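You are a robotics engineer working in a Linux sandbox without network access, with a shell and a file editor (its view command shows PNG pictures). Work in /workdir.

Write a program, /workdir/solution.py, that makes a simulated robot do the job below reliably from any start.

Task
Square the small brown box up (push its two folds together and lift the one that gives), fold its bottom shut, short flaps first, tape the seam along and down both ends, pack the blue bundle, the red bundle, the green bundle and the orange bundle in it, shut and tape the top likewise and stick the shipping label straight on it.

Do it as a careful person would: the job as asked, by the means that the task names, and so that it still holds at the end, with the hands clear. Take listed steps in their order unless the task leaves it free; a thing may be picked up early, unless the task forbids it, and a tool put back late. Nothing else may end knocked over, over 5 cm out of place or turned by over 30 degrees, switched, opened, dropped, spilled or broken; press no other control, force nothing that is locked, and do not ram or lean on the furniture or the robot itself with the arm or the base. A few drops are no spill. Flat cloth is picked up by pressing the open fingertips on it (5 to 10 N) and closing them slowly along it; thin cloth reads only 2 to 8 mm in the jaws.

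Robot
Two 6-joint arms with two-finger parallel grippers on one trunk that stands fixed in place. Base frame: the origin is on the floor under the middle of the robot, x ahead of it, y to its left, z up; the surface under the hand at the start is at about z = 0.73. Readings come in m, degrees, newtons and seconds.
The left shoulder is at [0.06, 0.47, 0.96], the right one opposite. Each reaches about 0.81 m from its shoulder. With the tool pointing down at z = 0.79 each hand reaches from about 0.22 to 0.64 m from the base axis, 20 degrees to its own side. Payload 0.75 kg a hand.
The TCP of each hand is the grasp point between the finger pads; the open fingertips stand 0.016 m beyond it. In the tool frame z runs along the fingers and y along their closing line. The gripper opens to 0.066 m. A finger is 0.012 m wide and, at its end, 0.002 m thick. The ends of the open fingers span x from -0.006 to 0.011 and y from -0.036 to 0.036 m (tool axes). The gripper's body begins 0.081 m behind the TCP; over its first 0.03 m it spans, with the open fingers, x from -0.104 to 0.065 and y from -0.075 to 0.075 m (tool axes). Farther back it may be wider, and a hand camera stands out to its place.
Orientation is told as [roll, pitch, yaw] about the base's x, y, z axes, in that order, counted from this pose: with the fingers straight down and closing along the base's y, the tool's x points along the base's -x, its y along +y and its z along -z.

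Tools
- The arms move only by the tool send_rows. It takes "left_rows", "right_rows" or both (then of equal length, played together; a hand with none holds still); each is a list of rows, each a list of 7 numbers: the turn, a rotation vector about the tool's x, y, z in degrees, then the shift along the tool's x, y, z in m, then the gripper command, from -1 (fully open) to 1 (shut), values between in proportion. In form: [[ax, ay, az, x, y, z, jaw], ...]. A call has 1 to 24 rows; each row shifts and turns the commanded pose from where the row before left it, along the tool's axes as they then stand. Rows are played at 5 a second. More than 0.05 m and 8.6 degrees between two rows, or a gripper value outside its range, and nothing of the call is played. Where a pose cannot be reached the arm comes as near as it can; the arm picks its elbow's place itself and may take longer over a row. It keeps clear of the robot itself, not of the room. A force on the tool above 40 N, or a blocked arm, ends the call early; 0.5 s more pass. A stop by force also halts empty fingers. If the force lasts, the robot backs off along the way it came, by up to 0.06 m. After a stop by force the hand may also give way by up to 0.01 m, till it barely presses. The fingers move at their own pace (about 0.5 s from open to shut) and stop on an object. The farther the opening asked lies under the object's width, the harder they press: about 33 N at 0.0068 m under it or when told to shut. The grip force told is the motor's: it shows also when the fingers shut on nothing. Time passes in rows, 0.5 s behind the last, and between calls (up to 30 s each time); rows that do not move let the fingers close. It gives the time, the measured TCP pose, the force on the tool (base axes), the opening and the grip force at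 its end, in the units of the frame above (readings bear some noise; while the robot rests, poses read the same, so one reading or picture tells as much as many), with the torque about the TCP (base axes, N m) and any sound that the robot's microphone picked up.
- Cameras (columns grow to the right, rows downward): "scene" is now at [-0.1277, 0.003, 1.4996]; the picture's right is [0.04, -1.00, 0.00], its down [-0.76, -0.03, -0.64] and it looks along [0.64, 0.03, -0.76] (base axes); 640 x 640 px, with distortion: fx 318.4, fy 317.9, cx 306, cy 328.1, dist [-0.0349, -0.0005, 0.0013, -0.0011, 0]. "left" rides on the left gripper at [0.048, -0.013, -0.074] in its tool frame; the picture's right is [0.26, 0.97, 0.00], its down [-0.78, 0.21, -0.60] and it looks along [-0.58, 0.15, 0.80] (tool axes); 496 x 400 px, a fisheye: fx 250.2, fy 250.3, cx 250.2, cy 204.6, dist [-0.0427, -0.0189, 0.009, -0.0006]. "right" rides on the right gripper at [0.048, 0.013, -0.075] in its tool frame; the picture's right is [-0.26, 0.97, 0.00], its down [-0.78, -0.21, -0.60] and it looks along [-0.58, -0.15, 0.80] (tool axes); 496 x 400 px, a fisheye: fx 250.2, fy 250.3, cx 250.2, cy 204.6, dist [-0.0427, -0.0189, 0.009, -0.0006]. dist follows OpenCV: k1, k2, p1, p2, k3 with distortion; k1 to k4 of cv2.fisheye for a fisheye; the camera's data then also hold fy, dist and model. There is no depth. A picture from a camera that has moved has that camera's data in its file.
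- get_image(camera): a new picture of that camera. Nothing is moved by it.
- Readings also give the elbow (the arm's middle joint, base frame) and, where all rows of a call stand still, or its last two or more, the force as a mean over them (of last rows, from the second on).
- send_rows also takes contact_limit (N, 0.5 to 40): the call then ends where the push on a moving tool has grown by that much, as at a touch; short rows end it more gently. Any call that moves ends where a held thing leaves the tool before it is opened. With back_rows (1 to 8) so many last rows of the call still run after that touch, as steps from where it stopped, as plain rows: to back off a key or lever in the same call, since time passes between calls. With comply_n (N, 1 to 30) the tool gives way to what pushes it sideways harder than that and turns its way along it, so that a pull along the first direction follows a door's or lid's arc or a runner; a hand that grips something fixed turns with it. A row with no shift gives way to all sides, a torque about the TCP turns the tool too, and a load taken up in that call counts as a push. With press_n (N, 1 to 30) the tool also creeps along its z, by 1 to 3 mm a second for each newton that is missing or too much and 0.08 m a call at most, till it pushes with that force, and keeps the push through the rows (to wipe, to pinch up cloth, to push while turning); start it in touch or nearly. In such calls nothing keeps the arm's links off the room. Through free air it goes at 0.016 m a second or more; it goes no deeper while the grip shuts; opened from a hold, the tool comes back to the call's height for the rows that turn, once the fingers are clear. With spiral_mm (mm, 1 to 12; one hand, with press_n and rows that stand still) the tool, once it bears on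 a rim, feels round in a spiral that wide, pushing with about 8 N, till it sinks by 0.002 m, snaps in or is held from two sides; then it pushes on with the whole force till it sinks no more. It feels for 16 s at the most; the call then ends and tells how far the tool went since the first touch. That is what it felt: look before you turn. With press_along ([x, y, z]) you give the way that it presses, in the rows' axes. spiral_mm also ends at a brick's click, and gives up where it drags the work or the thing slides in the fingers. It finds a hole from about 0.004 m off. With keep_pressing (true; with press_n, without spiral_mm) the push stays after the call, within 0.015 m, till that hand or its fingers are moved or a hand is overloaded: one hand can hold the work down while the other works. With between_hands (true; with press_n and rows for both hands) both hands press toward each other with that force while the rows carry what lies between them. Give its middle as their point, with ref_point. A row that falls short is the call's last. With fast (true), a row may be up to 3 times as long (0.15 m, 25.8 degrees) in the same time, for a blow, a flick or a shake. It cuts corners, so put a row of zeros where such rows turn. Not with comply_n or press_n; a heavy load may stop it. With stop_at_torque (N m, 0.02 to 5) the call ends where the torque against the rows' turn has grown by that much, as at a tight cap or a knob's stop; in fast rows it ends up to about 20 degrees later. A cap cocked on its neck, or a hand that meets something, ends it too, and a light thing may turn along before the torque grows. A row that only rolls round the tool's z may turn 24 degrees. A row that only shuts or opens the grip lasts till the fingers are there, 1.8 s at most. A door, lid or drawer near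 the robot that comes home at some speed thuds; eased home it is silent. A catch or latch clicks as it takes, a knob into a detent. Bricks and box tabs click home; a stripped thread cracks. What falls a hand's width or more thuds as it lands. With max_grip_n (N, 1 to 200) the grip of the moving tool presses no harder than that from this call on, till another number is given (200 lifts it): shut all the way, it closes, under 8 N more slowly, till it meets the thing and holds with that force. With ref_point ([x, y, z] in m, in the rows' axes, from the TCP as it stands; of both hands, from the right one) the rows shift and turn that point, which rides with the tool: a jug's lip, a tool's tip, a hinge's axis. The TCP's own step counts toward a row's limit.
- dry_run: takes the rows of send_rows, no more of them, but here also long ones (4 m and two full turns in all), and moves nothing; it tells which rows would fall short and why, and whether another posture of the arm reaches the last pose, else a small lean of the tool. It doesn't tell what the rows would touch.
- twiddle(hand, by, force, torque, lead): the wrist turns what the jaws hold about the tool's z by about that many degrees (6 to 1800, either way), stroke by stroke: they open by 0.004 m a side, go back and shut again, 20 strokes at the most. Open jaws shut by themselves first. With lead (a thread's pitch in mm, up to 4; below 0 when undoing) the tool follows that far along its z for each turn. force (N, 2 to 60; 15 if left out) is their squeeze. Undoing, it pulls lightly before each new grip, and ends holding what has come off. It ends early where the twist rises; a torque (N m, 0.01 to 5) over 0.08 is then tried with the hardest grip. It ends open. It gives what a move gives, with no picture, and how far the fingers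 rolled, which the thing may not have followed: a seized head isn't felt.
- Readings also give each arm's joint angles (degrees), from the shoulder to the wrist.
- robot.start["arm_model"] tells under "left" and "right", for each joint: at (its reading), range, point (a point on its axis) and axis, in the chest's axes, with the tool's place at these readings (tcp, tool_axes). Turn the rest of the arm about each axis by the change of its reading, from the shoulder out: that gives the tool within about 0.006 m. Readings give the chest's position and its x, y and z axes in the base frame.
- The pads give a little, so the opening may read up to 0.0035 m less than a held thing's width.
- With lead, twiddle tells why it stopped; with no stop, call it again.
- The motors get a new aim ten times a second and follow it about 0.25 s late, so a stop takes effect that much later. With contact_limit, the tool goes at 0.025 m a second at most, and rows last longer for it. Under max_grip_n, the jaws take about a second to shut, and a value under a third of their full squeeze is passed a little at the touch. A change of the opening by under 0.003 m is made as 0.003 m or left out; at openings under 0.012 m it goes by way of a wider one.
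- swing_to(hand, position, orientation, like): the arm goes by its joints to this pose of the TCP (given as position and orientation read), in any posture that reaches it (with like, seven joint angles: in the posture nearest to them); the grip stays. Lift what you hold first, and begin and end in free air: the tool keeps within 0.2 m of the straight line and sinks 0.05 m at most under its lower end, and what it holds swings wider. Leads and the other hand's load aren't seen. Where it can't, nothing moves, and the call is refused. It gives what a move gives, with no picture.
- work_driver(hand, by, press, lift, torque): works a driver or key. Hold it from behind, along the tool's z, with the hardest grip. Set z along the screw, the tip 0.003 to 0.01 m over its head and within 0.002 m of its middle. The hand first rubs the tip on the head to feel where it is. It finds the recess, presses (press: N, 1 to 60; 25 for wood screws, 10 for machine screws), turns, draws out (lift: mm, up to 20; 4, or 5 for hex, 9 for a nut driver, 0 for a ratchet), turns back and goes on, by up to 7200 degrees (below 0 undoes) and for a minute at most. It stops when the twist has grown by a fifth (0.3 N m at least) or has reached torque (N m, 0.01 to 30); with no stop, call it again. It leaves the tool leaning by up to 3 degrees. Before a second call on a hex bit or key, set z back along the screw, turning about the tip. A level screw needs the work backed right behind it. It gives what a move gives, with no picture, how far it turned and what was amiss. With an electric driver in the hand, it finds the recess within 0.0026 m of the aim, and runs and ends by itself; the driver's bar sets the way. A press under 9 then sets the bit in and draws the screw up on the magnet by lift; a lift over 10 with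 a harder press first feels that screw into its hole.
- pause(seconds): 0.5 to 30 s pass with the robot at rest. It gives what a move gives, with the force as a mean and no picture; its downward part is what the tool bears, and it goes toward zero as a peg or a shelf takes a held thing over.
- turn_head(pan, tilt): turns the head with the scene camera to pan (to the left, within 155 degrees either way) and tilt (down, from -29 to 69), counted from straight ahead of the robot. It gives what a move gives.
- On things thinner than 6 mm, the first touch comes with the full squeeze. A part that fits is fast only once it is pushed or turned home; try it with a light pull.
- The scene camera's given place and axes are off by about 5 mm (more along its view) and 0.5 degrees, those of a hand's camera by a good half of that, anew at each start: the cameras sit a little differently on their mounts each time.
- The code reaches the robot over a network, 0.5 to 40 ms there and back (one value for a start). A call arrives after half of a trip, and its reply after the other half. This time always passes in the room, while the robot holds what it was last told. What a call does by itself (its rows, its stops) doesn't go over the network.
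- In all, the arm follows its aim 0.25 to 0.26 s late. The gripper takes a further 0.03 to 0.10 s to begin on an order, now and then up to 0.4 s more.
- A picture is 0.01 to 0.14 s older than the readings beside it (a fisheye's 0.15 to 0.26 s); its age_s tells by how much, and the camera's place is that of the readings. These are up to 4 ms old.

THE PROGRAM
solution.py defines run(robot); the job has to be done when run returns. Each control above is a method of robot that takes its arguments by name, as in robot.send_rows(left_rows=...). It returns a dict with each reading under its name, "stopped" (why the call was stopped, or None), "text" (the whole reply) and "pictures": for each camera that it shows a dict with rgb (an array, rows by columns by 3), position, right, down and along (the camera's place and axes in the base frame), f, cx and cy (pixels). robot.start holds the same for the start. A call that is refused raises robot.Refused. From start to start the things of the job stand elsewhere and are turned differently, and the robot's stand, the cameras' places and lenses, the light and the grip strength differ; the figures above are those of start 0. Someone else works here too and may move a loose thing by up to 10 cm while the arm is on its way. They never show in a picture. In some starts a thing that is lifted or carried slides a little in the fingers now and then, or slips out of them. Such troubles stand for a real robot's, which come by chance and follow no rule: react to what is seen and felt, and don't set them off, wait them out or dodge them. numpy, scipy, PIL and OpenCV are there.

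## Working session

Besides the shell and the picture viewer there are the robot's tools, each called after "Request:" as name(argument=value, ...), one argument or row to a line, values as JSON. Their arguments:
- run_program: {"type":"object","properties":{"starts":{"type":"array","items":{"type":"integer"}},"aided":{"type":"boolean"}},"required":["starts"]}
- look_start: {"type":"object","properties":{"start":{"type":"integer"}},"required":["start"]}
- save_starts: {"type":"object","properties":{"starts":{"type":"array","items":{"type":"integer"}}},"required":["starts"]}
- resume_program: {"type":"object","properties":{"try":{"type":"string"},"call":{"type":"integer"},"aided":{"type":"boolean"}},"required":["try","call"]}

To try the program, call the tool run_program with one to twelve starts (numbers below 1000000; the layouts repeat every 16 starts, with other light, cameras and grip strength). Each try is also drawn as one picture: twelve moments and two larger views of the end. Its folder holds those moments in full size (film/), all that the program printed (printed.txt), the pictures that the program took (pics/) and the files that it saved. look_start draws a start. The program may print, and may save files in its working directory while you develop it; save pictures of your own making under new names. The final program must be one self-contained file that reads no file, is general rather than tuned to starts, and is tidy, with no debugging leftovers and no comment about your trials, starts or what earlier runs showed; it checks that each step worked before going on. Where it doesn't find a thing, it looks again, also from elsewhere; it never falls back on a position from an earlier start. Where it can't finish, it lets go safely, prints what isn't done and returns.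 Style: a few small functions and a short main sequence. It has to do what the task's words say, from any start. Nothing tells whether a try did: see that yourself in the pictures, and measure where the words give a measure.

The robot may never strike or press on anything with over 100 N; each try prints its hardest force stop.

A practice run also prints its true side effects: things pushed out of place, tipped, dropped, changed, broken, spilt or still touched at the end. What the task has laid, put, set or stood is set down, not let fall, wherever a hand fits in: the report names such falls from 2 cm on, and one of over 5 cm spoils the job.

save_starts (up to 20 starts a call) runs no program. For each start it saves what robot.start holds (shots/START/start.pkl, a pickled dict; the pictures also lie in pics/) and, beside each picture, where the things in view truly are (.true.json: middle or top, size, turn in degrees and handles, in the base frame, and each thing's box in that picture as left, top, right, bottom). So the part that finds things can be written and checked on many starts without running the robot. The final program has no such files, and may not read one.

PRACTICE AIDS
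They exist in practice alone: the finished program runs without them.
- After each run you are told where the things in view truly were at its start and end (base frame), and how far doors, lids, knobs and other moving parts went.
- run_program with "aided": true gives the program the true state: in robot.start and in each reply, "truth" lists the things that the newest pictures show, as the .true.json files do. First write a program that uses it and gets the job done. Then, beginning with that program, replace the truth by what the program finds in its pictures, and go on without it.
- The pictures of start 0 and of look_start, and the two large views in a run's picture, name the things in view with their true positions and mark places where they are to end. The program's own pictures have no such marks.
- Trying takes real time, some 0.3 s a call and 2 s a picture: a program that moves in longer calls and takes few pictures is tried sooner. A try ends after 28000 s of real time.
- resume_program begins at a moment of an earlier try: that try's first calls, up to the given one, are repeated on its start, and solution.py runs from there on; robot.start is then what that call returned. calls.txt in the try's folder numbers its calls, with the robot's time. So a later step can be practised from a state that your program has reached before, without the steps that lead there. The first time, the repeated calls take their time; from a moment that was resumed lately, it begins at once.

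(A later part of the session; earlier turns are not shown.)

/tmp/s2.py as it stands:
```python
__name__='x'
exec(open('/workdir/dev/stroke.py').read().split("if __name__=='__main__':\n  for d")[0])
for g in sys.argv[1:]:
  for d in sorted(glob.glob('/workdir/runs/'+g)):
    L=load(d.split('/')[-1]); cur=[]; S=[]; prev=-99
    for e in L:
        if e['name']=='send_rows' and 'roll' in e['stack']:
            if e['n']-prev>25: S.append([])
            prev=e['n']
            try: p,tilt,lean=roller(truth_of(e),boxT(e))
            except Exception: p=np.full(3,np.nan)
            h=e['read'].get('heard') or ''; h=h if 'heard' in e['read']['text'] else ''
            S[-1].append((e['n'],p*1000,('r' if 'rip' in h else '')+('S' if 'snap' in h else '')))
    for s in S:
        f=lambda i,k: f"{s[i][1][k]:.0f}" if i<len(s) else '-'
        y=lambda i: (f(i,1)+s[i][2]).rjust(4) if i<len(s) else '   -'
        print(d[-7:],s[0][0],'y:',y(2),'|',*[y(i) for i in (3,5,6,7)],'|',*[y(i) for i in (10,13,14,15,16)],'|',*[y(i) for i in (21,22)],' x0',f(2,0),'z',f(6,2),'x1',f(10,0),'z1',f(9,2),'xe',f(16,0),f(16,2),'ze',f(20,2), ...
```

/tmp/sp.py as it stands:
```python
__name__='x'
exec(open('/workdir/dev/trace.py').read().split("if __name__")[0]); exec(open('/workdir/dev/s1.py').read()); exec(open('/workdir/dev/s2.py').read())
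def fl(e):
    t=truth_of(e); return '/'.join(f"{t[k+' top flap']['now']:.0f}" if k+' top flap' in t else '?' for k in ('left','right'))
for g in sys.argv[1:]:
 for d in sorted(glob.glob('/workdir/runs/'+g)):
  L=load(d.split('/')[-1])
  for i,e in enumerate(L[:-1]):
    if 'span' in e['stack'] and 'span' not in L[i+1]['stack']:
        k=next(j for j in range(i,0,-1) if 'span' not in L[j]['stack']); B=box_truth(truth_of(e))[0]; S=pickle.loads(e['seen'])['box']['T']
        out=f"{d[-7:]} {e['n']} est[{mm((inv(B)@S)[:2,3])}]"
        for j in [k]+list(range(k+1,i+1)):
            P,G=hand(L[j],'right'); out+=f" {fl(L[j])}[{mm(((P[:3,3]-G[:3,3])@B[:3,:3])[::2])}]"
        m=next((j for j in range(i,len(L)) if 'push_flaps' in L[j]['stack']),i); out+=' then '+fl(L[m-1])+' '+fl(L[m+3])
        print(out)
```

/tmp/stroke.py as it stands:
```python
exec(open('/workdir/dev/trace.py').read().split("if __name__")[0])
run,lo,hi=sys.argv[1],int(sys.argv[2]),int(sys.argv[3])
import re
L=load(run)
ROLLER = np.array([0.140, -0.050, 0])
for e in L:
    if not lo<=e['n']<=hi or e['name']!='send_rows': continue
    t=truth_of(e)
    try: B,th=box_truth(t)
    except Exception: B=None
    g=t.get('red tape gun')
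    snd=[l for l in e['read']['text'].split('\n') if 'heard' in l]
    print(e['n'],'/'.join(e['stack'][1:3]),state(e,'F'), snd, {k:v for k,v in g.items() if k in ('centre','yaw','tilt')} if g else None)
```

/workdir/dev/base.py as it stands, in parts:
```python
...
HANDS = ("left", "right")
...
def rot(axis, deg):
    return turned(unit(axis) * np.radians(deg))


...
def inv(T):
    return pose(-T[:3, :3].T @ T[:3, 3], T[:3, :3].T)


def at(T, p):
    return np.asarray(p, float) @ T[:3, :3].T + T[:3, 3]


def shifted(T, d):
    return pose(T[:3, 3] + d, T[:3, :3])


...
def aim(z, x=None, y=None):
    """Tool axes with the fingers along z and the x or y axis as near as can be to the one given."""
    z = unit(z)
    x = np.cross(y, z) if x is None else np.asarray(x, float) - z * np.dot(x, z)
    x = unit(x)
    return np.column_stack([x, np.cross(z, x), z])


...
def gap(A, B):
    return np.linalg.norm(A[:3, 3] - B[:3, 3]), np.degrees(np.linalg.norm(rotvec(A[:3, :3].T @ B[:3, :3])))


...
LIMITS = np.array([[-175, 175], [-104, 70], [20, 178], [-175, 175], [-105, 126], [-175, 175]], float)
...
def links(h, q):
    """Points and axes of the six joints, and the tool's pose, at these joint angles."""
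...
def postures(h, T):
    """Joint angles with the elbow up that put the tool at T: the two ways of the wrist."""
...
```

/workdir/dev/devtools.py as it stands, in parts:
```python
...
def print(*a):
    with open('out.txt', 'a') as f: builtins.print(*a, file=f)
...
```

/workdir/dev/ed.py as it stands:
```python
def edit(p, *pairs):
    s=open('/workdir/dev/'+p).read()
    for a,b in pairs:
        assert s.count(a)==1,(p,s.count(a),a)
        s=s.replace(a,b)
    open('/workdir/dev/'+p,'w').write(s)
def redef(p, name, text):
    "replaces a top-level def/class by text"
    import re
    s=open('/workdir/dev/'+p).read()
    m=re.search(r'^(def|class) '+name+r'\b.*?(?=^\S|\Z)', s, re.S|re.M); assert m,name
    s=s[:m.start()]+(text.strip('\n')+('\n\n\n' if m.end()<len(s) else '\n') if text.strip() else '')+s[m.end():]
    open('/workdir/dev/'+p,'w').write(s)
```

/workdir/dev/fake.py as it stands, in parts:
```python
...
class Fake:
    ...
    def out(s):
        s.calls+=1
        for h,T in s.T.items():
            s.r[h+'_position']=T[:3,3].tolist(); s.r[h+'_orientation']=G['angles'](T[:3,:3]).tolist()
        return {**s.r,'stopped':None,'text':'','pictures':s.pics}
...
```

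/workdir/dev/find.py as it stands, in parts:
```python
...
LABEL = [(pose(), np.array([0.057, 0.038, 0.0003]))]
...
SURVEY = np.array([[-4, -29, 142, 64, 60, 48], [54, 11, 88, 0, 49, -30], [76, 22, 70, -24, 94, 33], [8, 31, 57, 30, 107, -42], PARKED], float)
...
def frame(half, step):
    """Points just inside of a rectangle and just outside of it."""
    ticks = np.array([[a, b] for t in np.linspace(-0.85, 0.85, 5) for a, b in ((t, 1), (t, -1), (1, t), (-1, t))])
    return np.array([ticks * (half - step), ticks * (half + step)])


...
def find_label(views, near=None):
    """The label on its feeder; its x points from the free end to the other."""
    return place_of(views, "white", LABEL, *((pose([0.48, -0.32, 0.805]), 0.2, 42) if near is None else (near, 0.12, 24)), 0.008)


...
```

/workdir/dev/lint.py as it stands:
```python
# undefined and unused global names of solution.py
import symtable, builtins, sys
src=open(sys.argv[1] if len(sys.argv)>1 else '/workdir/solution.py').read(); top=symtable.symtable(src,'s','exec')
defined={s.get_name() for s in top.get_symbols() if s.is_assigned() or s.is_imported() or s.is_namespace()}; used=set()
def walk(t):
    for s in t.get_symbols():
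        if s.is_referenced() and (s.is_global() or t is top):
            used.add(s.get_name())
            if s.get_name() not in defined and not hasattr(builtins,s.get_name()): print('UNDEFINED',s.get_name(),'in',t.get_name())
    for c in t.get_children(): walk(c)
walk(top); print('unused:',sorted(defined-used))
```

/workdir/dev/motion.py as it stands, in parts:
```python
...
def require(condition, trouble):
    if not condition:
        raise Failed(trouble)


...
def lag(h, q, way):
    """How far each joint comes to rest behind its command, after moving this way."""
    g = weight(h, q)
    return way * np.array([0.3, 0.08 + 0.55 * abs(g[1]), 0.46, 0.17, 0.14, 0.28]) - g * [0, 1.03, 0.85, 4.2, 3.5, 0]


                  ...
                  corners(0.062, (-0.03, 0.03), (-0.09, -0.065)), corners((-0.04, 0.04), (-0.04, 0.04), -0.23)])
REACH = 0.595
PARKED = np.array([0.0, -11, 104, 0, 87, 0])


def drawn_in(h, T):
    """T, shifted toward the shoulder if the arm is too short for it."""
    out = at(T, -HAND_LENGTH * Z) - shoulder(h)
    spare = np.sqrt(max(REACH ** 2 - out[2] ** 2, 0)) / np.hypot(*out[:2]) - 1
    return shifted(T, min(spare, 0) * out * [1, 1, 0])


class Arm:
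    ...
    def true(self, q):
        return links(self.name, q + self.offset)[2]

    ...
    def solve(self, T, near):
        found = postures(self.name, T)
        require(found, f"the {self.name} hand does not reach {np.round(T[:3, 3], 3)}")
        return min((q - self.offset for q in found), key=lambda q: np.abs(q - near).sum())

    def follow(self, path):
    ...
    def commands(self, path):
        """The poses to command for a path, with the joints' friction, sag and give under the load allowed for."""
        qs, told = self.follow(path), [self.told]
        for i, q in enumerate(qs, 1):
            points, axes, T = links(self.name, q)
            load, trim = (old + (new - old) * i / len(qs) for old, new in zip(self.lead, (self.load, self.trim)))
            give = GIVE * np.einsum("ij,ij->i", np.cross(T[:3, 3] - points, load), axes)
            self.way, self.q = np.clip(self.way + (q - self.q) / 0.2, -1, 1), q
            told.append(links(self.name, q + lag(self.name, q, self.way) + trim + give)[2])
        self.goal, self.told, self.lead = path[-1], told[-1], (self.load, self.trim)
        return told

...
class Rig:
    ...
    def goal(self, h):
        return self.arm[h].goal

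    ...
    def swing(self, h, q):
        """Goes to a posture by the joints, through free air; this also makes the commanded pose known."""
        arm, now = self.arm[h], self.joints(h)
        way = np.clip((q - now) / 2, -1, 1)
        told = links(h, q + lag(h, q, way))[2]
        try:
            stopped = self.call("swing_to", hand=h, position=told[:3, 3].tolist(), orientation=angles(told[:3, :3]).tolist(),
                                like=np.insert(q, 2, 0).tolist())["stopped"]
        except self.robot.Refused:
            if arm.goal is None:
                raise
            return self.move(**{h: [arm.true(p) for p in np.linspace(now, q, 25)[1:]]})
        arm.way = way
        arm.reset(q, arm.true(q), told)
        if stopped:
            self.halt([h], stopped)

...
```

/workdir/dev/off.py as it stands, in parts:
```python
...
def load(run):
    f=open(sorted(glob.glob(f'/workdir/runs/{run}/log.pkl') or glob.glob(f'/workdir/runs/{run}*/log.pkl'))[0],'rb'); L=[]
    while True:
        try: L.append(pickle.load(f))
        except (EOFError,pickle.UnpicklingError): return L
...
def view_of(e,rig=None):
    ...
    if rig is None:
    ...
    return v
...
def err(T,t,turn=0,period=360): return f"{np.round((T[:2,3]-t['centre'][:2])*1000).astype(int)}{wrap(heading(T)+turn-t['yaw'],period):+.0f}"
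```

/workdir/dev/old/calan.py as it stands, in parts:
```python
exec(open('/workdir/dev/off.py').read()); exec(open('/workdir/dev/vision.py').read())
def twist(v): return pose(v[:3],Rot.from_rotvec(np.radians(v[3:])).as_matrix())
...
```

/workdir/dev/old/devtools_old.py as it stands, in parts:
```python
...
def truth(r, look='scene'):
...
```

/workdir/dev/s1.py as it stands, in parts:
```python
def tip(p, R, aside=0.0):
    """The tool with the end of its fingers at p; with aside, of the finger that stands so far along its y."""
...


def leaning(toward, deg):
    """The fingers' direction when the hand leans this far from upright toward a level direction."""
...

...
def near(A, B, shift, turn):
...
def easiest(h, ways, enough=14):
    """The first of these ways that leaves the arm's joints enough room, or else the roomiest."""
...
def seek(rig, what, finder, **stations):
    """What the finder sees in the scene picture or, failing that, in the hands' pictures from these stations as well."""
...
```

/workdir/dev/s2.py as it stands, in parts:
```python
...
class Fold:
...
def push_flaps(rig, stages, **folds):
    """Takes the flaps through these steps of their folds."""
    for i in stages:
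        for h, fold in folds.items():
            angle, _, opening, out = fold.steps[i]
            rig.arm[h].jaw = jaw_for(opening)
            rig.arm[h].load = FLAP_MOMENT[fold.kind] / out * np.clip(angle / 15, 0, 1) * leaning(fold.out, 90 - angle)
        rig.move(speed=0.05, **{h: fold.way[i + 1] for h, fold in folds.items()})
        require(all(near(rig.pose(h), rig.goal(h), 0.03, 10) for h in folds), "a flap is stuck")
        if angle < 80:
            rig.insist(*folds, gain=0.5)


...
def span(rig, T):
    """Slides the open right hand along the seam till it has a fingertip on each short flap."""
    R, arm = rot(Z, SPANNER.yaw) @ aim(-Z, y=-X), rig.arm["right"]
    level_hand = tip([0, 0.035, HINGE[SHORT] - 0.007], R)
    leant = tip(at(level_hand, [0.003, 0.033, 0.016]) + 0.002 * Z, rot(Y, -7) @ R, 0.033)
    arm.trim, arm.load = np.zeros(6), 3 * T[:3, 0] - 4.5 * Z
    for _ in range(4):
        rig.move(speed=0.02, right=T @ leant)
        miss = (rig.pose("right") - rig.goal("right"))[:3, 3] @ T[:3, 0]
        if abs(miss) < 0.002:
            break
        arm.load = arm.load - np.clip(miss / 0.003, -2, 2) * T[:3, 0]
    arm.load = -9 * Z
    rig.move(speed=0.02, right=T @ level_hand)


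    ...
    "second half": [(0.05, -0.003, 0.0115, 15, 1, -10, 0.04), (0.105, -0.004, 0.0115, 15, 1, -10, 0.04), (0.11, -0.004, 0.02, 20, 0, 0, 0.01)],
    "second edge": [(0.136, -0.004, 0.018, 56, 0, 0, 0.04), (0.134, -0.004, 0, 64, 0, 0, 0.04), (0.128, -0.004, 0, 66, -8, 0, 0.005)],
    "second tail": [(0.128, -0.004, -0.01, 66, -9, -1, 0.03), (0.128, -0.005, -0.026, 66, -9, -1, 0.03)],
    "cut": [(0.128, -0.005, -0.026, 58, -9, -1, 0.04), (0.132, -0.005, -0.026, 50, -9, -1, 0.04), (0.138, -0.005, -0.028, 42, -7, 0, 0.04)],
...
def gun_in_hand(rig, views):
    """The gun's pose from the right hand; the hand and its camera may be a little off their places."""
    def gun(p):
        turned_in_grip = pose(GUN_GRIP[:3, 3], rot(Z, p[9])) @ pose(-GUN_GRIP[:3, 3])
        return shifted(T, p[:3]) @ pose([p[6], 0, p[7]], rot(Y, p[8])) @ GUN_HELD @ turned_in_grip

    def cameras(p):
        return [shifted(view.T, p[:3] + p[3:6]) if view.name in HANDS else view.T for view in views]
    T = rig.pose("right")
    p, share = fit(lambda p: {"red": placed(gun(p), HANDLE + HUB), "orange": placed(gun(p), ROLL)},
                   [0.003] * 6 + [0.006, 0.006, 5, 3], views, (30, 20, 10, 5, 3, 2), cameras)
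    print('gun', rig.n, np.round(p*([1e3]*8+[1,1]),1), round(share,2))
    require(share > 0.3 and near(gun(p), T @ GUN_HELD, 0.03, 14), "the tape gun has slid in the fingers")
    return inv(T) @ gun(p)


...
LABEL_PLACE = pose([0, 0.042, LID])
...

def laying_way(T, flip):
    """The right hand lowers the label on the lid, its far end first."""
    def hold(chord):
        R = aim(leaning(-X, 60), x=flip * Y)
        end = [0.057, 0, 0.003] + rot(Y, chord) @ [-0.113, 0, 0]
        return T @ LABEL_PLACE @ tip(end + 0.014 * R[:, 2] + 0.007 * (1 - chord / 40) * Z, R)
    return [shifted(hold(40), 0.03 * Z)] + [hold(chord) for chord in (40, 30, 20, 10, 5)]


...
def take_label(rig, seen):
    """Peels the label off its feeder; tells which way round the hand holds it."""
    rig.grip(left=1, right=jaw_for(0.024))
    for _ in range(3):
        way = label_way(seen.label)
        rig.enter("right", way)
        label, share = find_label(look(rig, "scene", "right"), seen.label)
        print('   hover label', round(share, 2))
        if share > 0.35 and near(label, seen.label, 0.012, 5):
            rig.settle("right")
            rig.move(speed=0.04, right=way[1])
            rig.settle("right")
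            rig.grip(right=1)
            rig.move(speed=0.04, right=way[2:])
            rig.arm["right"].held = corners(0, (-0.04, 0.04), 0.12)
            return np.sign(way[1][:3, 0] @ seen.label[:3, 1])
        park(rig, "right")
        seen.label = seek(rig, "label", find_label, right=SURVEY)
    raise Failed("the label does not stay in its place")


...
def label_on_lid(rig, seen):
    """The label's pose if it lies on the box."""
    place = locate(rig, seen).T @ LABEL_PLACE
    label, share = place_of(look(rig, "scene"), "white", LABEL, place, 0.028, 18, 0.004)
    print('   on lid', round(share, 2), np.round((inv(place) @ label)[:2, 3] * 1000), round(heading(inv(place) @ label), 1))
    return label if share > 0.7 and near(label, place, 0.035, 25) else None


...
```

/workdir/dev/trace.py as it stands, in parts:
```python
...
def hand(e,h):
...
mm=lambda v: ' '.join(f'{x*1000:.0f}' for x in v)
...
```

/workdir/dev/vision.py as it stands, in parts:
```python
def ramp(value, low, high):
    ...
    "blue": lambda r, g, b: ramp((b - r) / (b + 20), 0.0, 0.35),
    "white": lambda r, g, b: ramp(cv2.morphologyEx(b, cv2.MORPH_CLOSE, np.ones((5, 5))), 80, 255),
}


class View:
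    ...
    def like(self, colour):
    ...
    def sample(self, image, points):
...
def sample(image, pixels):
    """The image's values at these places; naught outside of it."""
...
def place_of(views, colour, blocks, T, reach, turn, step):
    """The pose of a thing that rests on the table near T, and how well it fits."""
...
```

```bash
cd /workdir; python3 /tmp/s2.py '086_*' | cut -c1-140; python3 dev/stroke.py 086_start48 350 | sed -n 2,15p | cut -c1-100; grep -h "^gun" runs/086_start50/out.txt runs/086_start48/out.txt; python3 dev/trace.py 086_start50 800 830 -t go | cut -c1-150 | sed 's/box.*th[0-9]*//'; python3 - <<'E'
import pickle
s=pickle.load(open('/workdir/shots/16/start.pkl','rb')); m=s['arm_model']['right']
print([j['range'] for j in (m['joints'] if 'joints' in m else m) if isinstance(j,dict)] or m)
E
```

```text
start48 337 y:    1 |  -3r   3r   5r    1 |   2r   3r   4r   4r   1r |   -1   -1  x0 -157 z -6 x1 -102 z1 23 xe 104 13 ze 3 6
start48 436 y:   -1 |  -8r  -1r   3r   -1 |  -3r  -2r  -3r   0r  -5r |   0r  -2r  x0 -155 z -6 x1 -102 z1 22 xe 102 13 ze -10 -49
start48 913 y:    4 |   -3   5r   6r    5 |   6r   6r   4r   5r  -0r |  -8r  -7r  x0 -154 z -8 x1 -104 z1 24 xe 102 13 ze -10 -45
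start49 331 y:    2 |  -6r  -4r  -1r   -7 |  -8r  -6r  -4r  -3r  -2r |  -2r   1r  x0 -154 z -11 x1 -103 z1 20 xe 104 13 ze -9 -46
start49 776 y:    2 |  -3r  -1r   0r   -3 |  -2r  -2r   2r   3r  -1r |   3r   0r  x0 -155 z -8 x1 -103 z1 23 xe 102 13 ze -13 -50
start50 320 y:    0 | -11r  -3r  -3r   -4 |  -3r  -3r  -0r   2r  -1r |   3r    4  x0 -153 z -5 x1 -101 z1 20 xe 109 13 ze -15 -58
start50 793 y:    3 |  -4r   3r   2r    4 |   3r   4r   4r   6r   3r |    -    -  x0 -152 z -10 x1 -100 z1 20 xe 102 12 ze - -
start50 883 y:    5 |  -2r   8r   8r    4 |   5r   5r   3r   4r   2r |  -4r  -7r  x0 -151 z -8 x1 -97 z1 21 xe 102 12 ze -7 -49
start51 354 y:   -1 |  -5r  -0r   1r   -2 |  -2r  -2r  -2r  -1r  -1r |  -0r   0r  x0 -153 z -7 x1 -99 z1 19 xe 116 10 ze -12 -50
start51 807 y:    5 |  -4r   3r   4r    2 |   0r   3r   6r   3r   3r |   2r    4  x0 -152 z -9 x1 -99 z1 21 xe 107 13 ze -9 -55
start52 313 y:    1 |  -3r  -2r   3r   -2 |  -4r  -3r  -2r  -2r  -2r |    3   5r  x0 -152 z -12 x1 -101 z1 19 xe 108 13 ze -15 -51
start52 782 y:    2 |  -0r   2r   2r   -1 |  -2r   2r  -0r  -0r  -1r |   3r   4r  x0 -153 z -9 x1 -97 z1 21 xe 108 13 ze -10 -47
start53 334 y:    1 |  -5r  -2r  -0r   -3 |  -3r  -3r  -1r   1r  -4r |   4r   2r  x0 -153 z -10 x1 -99 z1 18 xe 104 13 ze -13 -54
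start53 809 y:    1 |  -3r   1r   3r    1 |   2r  -0r   2r   2r  -1r |  -1r  -1r  x0 -154 z -12 x1 -99 z1 18 xe 102 13 ze -12 -54
start54 354 y:   -1 |  -2r   2r   4r    1 |   1r   3r   5r   2r  -1r |   1r   1r  x0 -154 z -11 x1 -103 z1 22 xe 103 13 ze -13 -51
start54 813 y:    7 |  -5r   0r   4r    1 |  -1r   0r   1r   3r   1r |   3r   4r  x0 -151 z -8 x1 -98 z1 21 xe 110 13 ze -11 -51
start55 336 y:   -2 |  -4r   3r   3r    0 |  -1r  -1r  -3r  -2r  -5r |  -5r  -8r  x0 -151 z -13 x1 -97 z1 21 xe 104 13 ze -7 -48
start55 807 y:    4 |  -3r   3r   8r    2 |   1r  -0r  -0r  -0r  -3r |  -6r  -6r  x0 -156 z -9 x1 -96 z1 23 xe 107 13 ze -8 -47
start56 335 y:   -2 |  -7r  -1r  -0r   -1 |  -3r  -2r  -4r  -2r  -5r |  -8r  -8r  x0 -152 z -8 x1 -99 z1 20 xe 105 13 ze -11 -52
start56 849 y:    6 |  -3r   6r   3r    3 |   4r   4r   1r   1r  -1r |  -7r   -7  x0 -152 z -6 x1 -99 z1 26 xe 107 13 ze -9 -55
start57 356 y:    2 |  -1r   2r   5r    1 |   1r   1r  -2r  -1r  -2r |  -4r  -6r  x0 -146 z -8 x1 -95 z1 21 xe 110 13 ze -5 -47
start57 935 y:    5 |   2r   6r   9r    9 |   7r   7r   6r   7r   9r |   6r   4r  x0 -150 z -5 x1 -93 z1 23 xe 125 0 ze -6 -43
start60 305 y:    0 |  -3r  -1r   2r   -6 |  -6r  -6r  -3r  -3r  -4r |   -6   0r  x0 -151 z -9 x1 -97 z1 21 xe 108 13 ze -16 -52
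start60 778 y:    4 |   0r   7r   6r    5 |   4r   5r   5r   4r   4r |   -3  -1r  x0 -151 z -7 x1 -97 z1 21 xe 107 13 ze -13 -48
start61 313 y:    0 |  -5r   1r   3r   -0 |   1r  -1r   0r  -0r  -4r |   3r    4  x0 -156 z -13 x1 -99 z1 18 xe 101 13 ze -10 -54
start61 779 y:    1 |  -4r  -0r   2r    2 |   1r   5r   7r   7r   8r |   6r   11  x0 -154 z -11 x1 -95 z1 20 xe 108 14 ze -11 -59
350 roller[-102 2 12] t7 l0 lag[2 1 2] F[-5 -8  8]  rip
351 roller[-101 1 23] t7 l0 lag[2 1 -0] F[  5   6 -11] 
352 roller[-80 1 26] t7 l0 lag[2 0 3] F[ -6 -12   2] 
353 roller[-79 3 12] t7 l0 lag[3 3 2] F[-4 -8 10]  rip
354 roller[1 4 13] t6 l-0 lag[1 3 3] F[-4 -7  9]  rip, rip
358 roller[53 4 13] t16 l-0 lag[3 3 2] F[-1 -2  5]  rip, rip
359 roller[104 1 13] t17 l-0 lag[2 2 2] F[-3  6  2]  rip
360 roller[115 1 22] t21 l-0 lag[4 3 4] F[-1  5 -8] 
364 roller[143 -0 18] t55 l0 lag[2 3 3] F[-8  9 -7] 
365 roller[140 -2 1] t63 l0 lag[2 3 3] F[ 0 -1 -2] 
366 roller[124 -1 3] t65 l-1 lag[-11 -1 6] F[ 2  1 -1] 
367 roller[121 -1 6] t66 l-1 lag[-6 -1 17] F[14 -9  4] 
368 roller[120 -1 6] t69 l-3 lag[1 -2 23] F[12 -2 11] box[-3 -2 -0]
369 roller[121 -1 6] t61 l-3 lag[2 -0 23] F[15 -8  7] box[-3 -2 -0]
gun 318 [ 1.6  0.9  1.5  0.1  0.7  0.9 -3.2  1.4 -0.2 -0.5] 0.54
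gun 346 [ 1.5  0.5  1.  -0.4  0.5  0.7 -2.   3.1  1.9 -0.7] 0.42
gun 791 [ 1.1  0.9  1.  -0.4  0.3  0.7 -4.2  3.  -1.2 -0.4] 0.51
gun 819 [-0.5  0.9 -0.5 -0.5 -0.3  0.3 -2.   4.3  0.1 -0.1] 0.3
gun 881 [ 1.4  1.4  1.2 -0.2  0.1  0.3 -7.9  2.7 -3.4 -0.5] 0.48
gun 909 [-0.6  1.2 -0.5 -0.8 -0.8 -0.1 -5.8  4.4 -2.1 -0.4] 0.31
gun 335 [ 0.8  3.3 -0.5  1.1  1.  -0.3 -5.7  4.1 -1.4 -0.5] 0.54
gun 363 [-1.4  3.6 -1.5  0.6  0.4  0.1 -4.6  5.5 -0.2 -0.4] 0.44
gun 434 [ 0.6  3.5 -0.8  1.1  1.1 -0.1 -5.   5.6 -2.3 -0.3] 0.54
gun 462 [ 0.1  3.6 -0.3  0.5  1.   1.  -5.   7.  -1.1 -0.2] 0.44
gun 911 [ 0.5  3.2 -0.6  1.   0.9 -0.2 -5.3  4.5 -1.9 -0.4] 0.45
gun 938 [-0.8 -0.1 -0.6 -0.8 -1.5  0.4 -2.1  4.8 -1.  -0.1] 0.36
== 086_start50 1156 calls 1417.7 s
800 tape_seam/run_tape/roll  b90 f90 l90 r90 R[-7 10 -2]o23 re[538 -164 944]y140t91
801 tape_seam/run_tape/roll  b90 f90 l90 r90 R[-4 6 -3]o23 re[535 -167 957]y142t90
802 tape_seam/run_tape/roll  b90 f90 l90 r90 R[-5 7 -1]o23 re[534 -167 983]y146t90
803 tape_seam/run_tape/roll  b90 f90 l90 r90 R[0 -3 -0]o22 re[556 -179 982]y146t90
804 tape_seam/run_tape/roll  b90 f90 l90 r90 R[-0 0 -1]o22 re[546 -169 1012]y140t91
805 tape_seam/run_tape/roll  b90 f90 l90 r90 R[-1 1 -3]o22 re[497 -140 1019]y-29t90
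806 tape_seam/run_tape/roll  b90 f90 l90 r90 R[-2 -0 3]o22 re[496 -141 1012]y-30t90
807 tape_seam/run_tape/roll  b90 f90 l90 r90 R[-4 1 3]o22 re[494 -140 1024]y-36t90
808 tape_seam/run_tape/roll  b90 f90 l90 r90 R[-2 1 -3]o22 re[476 -128 1019]y-39t89
809 tape_seam/run_tape/roll  b90 f90 l90 r90 R[-5 -0 2]o22 re[474 -129 1011]y-35t90
810 tape_seam/run_tape/roll  b90 f90 l90 r90 R[-0 -2 2]o22 re[411 -89 1012]y-34t90
811 tape_seam/run_tape/rise  b90 f90 l90 r90 L[-1 -0 1]o66 re[411 -89 1012]y-33t90
812 tape_seam/run_tape  b90 f90 l90 r90 L[1 -1 3]o6 re[410 -89 1012]y-33t90
813 tape_seam/run_tape  b90 f90 l90 r90 L[2 -1 2]o4 re[410 -89 1012]y-33t90
814 tape_seam/run_tape/roll  b90 f90 l90 r90 R[1 -2 2]o22 re[348 -51 1016]y-33t90
815 tape_seam/run_tape/roll  b90 f90 l90 r90 R[0 -2 2]o22 re[302 -21 1016]y-33t90
816 tape_seam/run_tape/roll  b90 f90 l90 r90 R[-3 -2 -2]o22 re[282 -12 1020]y-34t89
820 let_go/rise  b90 f90 l90 r90 R[-2 -2 -5]o22 re[283 -12 1057]y-35t89
821 let_go/release/grip  b90 f90 l90 r90 L[-1 -4 5]o15 re[283 -12 1058]y-35t89
822 let_go/release/grip  b90 f90 l90 r90 L[-1 -4 5]o15 re[283 -12 1058]y-35t89
823 let_go/release  b90 f90 l90 r90 L[-2 0 1]o18 re[283 -12 1058]y-35t89
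{'at': [53.52, 23.68, 0.0, 70.0, 0.06, 87.66, 53.24], 'range': [[-175.0, 175.0], [-104.0, 70.0], [0.0, 0.0], [2.0, 178.0], [-175.0, 175.0], [-105.0, 126.0], [-175.0, 175.0]], 'point': [[0.06, -0.47, -0.0481], [0.06, -0.47, 0.0], [0.06, -0.47, 0.0], [0.1641, -0.3293, 0.2508], [0.2827, -0.1688, 0.238], [0.3421, -0.0886, 0.2316], [0.3405, -0.0905, 0.1269]], 'axis': [[0.0, 0.0, 1.0], [-0.8041, 0.5945, 0.0], [0.0, 0.0, 0.0], [-0.8041, 0.5945, 0.0], [0.5933, 0.8024, -0.0641], [-0.804, 0.5946, 0.0011], [-0.0148, -0.0182, -0.9997]], 'slides': [False, False, False, False, False, False, False], 'tcp': [0.3392, -0.0922, 0.0319], 'tool_axes': [[-0.9999, -0.0039, 0.0141], [-0.0042, 0.9998, -0.0181], [-0.014, -0.0182, -0.9997]]}
```

```bash
cd /workdir; cat > /tmp/e.py <<'E'
exec(open('/workdir/dev/ed.py').read())
edit('motion.py',('''def drawn_in(h, T):''','''def drawn_in(h, T, reach=0.595):'''),('REACH ** 2 - out','reach ** 2 - out'),('REACH = 0.595\n',''),
('''        found = postures(self.name, T)
        require(found, f"the {self.name} hand does not reach {np.round(T[:3, 3], 3)}")
        return min((q - self.offset for q in found), key=lambda q: np.abs(q - near).sum())
''','''        """The joint angles for a pose, or for the nearest one if it lies just beyond the arm's limits."""
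        found = [q - self.offset for q in postures(self.name, drawn_in(self.name, T, 0.603))]
        q = np.clip(min(found, key=lambda q: np.abs(q - near).sum(), default=near), *LIMITS.T)
        require(gap(self.true(q), T)[0] < 0.04, f"the {self.name} hand does not reach {np.round(T[:3, 3], 3)}")
        return q
'''),
('links(self.name, q + lag(self.name, q, self.way) + trim + give)[2])','links(self.name, np.clip(q + lag(self.name, q, self.way) + trim + give, *LIMITS.T))[2])'),
('told = links(h, q + lag(h, q, way))[2]','told = links(h, np.clip(q + lag(h, q, way), *LIMITS.T))[2]'))
edit('vision.py',('''    "white": lambda r, g, b: ramp(cv2.morphologyEx(b, cv2.MORPH_CLOSE, np.ones((5, 5))), 80, 255),
''','''    "white": lambda r, g, b: ramp(cv2.morphologyEx(b, cv2.MORPH_CLOSE, np.ones((5, 5))), 80, 255),
    "plain": lambda r, g, b: ramp(b / r, 0.72, 0.98),
'''))
edit('s2.py',('''(0.134, -0.004, 0, 64, 0, 0, 0.04), (0.128, -0.004, 0, 66, -8, 0, 0.005)]''','''(0.134, -0.004, -0.006, 64, 0, 0, 0.04), (0.128, -0.004, -0.006, 66, -8, 0, 0.005)]'''),
('''[(0.128, -0.004, -0.01, 66, -9, -1, 0.03), (0.128, -0.005, -0.026, 66''','''[(0.128, -0.004, -0.013, 66, -9, -1, 0.03), (0.128, -0.005, -0.026, 66'''),
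('share > 0.3 and near(gun(p)','share > 0.2 and near(gun(p)'),
('''    arm.trim, arm.load = np.zeros(6), 3 * T[:3, 0] - 4.5 * Z
    for _ in range(4):
''','''    arm.trim, arm.load = np.zeros(6), -4.5 * Z
    for _ in range(7):
'''),('''        if abs(miss) < 0.002:
            break
        arm.load = arm.load - np.clip(miss / 0.003, -2, 2) * T[:3, 0]
''','''        if miss > -0.0015:
            break
        arm.load = arm.load + np.clip(-miss / 0.005, 0.5, 1.5) * T[:3, 0]
'''))
E
python3 /tmp/e.py; cat > /tmp/v.py <<'E'
__name__='x'
exec(open('/workdir/dev/off.py').read()); exec(open('/workdir/dev/s1.py').read()); exec(open('/workdir/dev/s2.py').read())
for d in sorted(glob.glob('/workdir/runs/08[456]_*')):
  L=load(d.split('/')[-1]); out=d[-11:]
  P=[e for e in L if 'pic' in e and e['stack'][-2:]==['label_on_lid','look']]
  for e in P[:1]+P[1:][-1:]:
    v=view_of(e); place=pickle.loads(e['seen'])['box']['T']@LABEL_PLACE
    T,sh=place_of([v],'plain',LABEL,place,.028,18,.004)
    ins,ring=(v.sample(v.like('plain'),at(T,np.insert(p,2,0,axis=1))).mean() for p in frame(LABEL[0][1][:2],.006))
    out+=f" | {sh:.2f} in{ins:.2f} ring{ring:.2f} [{mm((inv(place)@T)[:2,3]) if 0 else np.round((inv(place)@T)[:2,3]*1000).astype(int)}]"
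    if e is not P[0] and 'shipping label' in v.truth: out+=err(T,v.truth['shipping label'],-90,180)
  print(out)
E
python3 /tmp/v.py; cat > /tmp/lag.py <<'E'
__name__='x'
exec(open('/workdir/dev/trace.py').read().split("if __name__")[0])
for d in sorted(glob.glob('/workdir/runs/08[56]_*')):
  L=load(d.split('/')[-1]); m={}
  for e in L:
    if 'push_flaps' in e['stack']:
      for h in HANDS:
        if h+'_rows' in e['args']: k=e['stack'][0][5]; m[k]=max(m.get(k,(0,0)),(round(gap(*hand(e,h))[0]*1000),e['n']))
  print(d[-2:],*m.values(),end=' | ')
E
python3 /tmp/lag.py
```

```text
084_start32 | 0.00 in0.00 ring0.00 [[-19  -7]] | 0.98 in0.81 ring0.00 [[-1 -4]][-8 -2]-0
084_start35 | 0.00 in0.04 ring0.06 [[-24  19]] | 0.95 in0.96 ring0.01 [[-7  3]][ 3 -1]-0
084_start42
084_start43
084_start45 | 0.00 in0.00 ring0.00 [[-24  -7]] | 0.98 in0.99 ring0.00 [[ 1 -2]][1 3]+0
084_start46 | 0.00 in0.00 ring0.00 [[-21  -4]] | 0.99 in0.99 ring0.00 [[ 2 -2]][-2 -4]-1
085_start33 | 0.00 in0.00 ring0.00 [[-28  -8]] | 0.99 in0.99 ring0.00 [[-5 -7]][0 0]+0
085_start36 | 0.00 in0.03 ring0.01 [[-23  -2]] | 0.98 in1.00 ring0.10 [[-5  4]][-2  2]+1
085_start38 | 0.00 in0.00 ring0.00 [[-28  -8]] | 0.99 in0.97 ring0.00 [[-9 -3]][ 1 -2]-0
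085_start47 | 0.00 in0.00 ring0.00 [[-28  -8]] | 0.96 in0.98 ring0.01 [[-5 -1]][-7 -2]-0
085_start51
085_start58 | 0.00 in0.00 ring0.00 [[-27  -4]] | 0.99 in0.95 ring0.00 [[-3 -6]][-2  1]-0
085_start59 | 0.00 in0.00 ring0.00 [[-25  -6]] | 0.96 in0.98 ring0.04 [[-4  2]][ 1 -3]+0
085_start61 | 0.00 in0.00 ring0.00 [[-21 -19]] | 0.95 in0.99 ring0.06 [[-6  2]][1 2]+0
086_start48 | 0.05 in0.07 ring0.05 [[-27   4]] | 0.98 in0.99 ring0.14 [[ -1 -10]][-7  0]-1
086_start49 | 0.00 in0.00 ring0.00 [[-12  -3]] | 0.96 in0.85 ring0.03 [[-11  -7]][ 2 -2]-0
086_start50 | 0.00 in0.01 ring0.00 [[-20 -13]] | 0.72 in0.95 ring0.06 [[-9  1]][ 0 -6]+1
086_start51 | 0.00 in0.00 ring0.00 [[-14  24]] | 0.99 in0.79 ring0.00 [[6 3]][0 1]-1
086_start52 | 0.00 in0.00 ring0.00 [[-21  -5]] | 0.92 in0.99 ring0.00 [[-1  0]][-1  3]+0
086_start53 | 0.00 in0.00 ring0.00 [[-25  -5]] | 0.97 in0.97 ring0.02 [[-7 -2]][1 1]+1
086_start54 | 0.00 in0.00 ring0.00 [[-25  -6]] | 0.97 in0.87 ring0.00 [[-9 -2]][ 2 -2]-0
086_start55 | 0.00 in0.00 ring0.00 [[-24  -7]] | 0.95 in0.98 ring0.00 [[ 1 -2]][0 0]-1
086_start56 | 0.00 in0.00 ring0.00 [[-24  -6]] | 0.93 in0.99 ring0.02 [[ 1 -1]][-6 -4]-0
086_start57 | 0.00 in0.00 ring0.00 [[-16 -13]]
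086_start60 | 0.00 in0.01 ring0.00 [[-28  -9]] | 0.91 in0.99 ring0.07 [[-3  1]][0 1]-1
086_start61 | 0.00 in0.00 ring0.00 [[-25 -12]] | 0.98 in0.99 ring0.06 [[-5  4]][1 2]+1
33 (11, 280) (8, 713) | 36 (11, 264) (7, 730) | 38 (9, 282) (5, 717) | 47 (11, 247) (7, 691) | 51 | 58 (10, 292) (9, 758) | 59 (11, 282) (8, 750) | 61 (12, 267) (8, 729) | 48 (11, 294) (7, 872) | 49 (12, 288) (8, 736) | 50 (10, 278) (8, 752) | 51 (10, 313) (8, 763) | 52 (10, 273) (8, 741) | 53 (9, 289) (6, 768) | 54 (9, 313) (6, 759) | 55 (12, 292) (8, 765) | 56 (11, 293) (9, 807) | 57 (10, 312) (26, 812) | 60 (9, 262) (8, 735) | 61 (10, 269) (8, 738) | 
```

```bash
cd /workdir; cat > /tmp/e.py <<'E'
exec(open('/workdir/dev/ed.py').read())
edit('s2.py',('"white", LABEL, place, 0.028','"plain", LABEL, place, 0.028'),('label if share > 0.7 and','label if share > 0.4 and'),
('seek(rig, "label", find_label, right=SURVEY)','seek(rig, "label", lambda views: find_label(views, seen.label), right=SURVEY)'),
('rig.goal(h), 0.03, 10) for h in folds)','rig.goal(h), 0.017, 10) for h in folds)'))
redef('s2.py','laying_way','''def laying_way(T, flip):
    """The right hand lowers the label on the lid, its far end first."""
    def hold(chord, lean):
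        R = aim(leaning(-X, lean), x=flip * Y)
        end = [0.057, 0, 0.003] + rot(Y, chord) @ [-0.113, 0, 0]
        return T @ LABEL_PLACE @ tip(end + 0.014 * R[:, 2] + 0.007 * (1 - chord / 40) * Z, R)
    return easiest("right", ([shifted(hold(40, lean), 0.03 * Z)] + [hold(chord, lean) for chord in (40, 30, 20, 10, 5)] for lean in (60, 55, 50, 45)))
''')
E
python3 /tmp/e.py; dev/build.sh base motion vision find s1 s2 main devtools t3; python3 dev/lint.py; cat > dev/sum.sh <<'E'
#!/bin/bash
# sum.sh RUN : the notable lines of each start
cd /workdir; for d in runs/$1_start*; do echo "== ${d#runs/} $(grep -E 'laid' $d/out.txt | sed 's/rip, rip/rip/g; s/\(rip\)\+/r/g; s/ *laid//; s/snap/S/g' | tr -d "' \n") $(grep -E 'All done|Not done' $d/out.txt | cut -c1-60)"; grep -E "Trouble|EXC|NOTE|thud|inspect" $d/out.txt | sed 's/the commanded pose is now the measured one//; s/(the readings are from after the stop)//' | cut -c1-${2:-140} | head -${3:-6}; done
E
python3 dev/fake.py 2>&1 | tail -3
```

```text
unused: ['resume', 'run', 'time']
    s.start=pickle.load(open(f'/workdir/shots/{sys.argv[1]}/start.pkl','rb')); s.pics=s.start['pictures']
                                               ~~~~~~~~^^^
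IndexError: list index out of range
```

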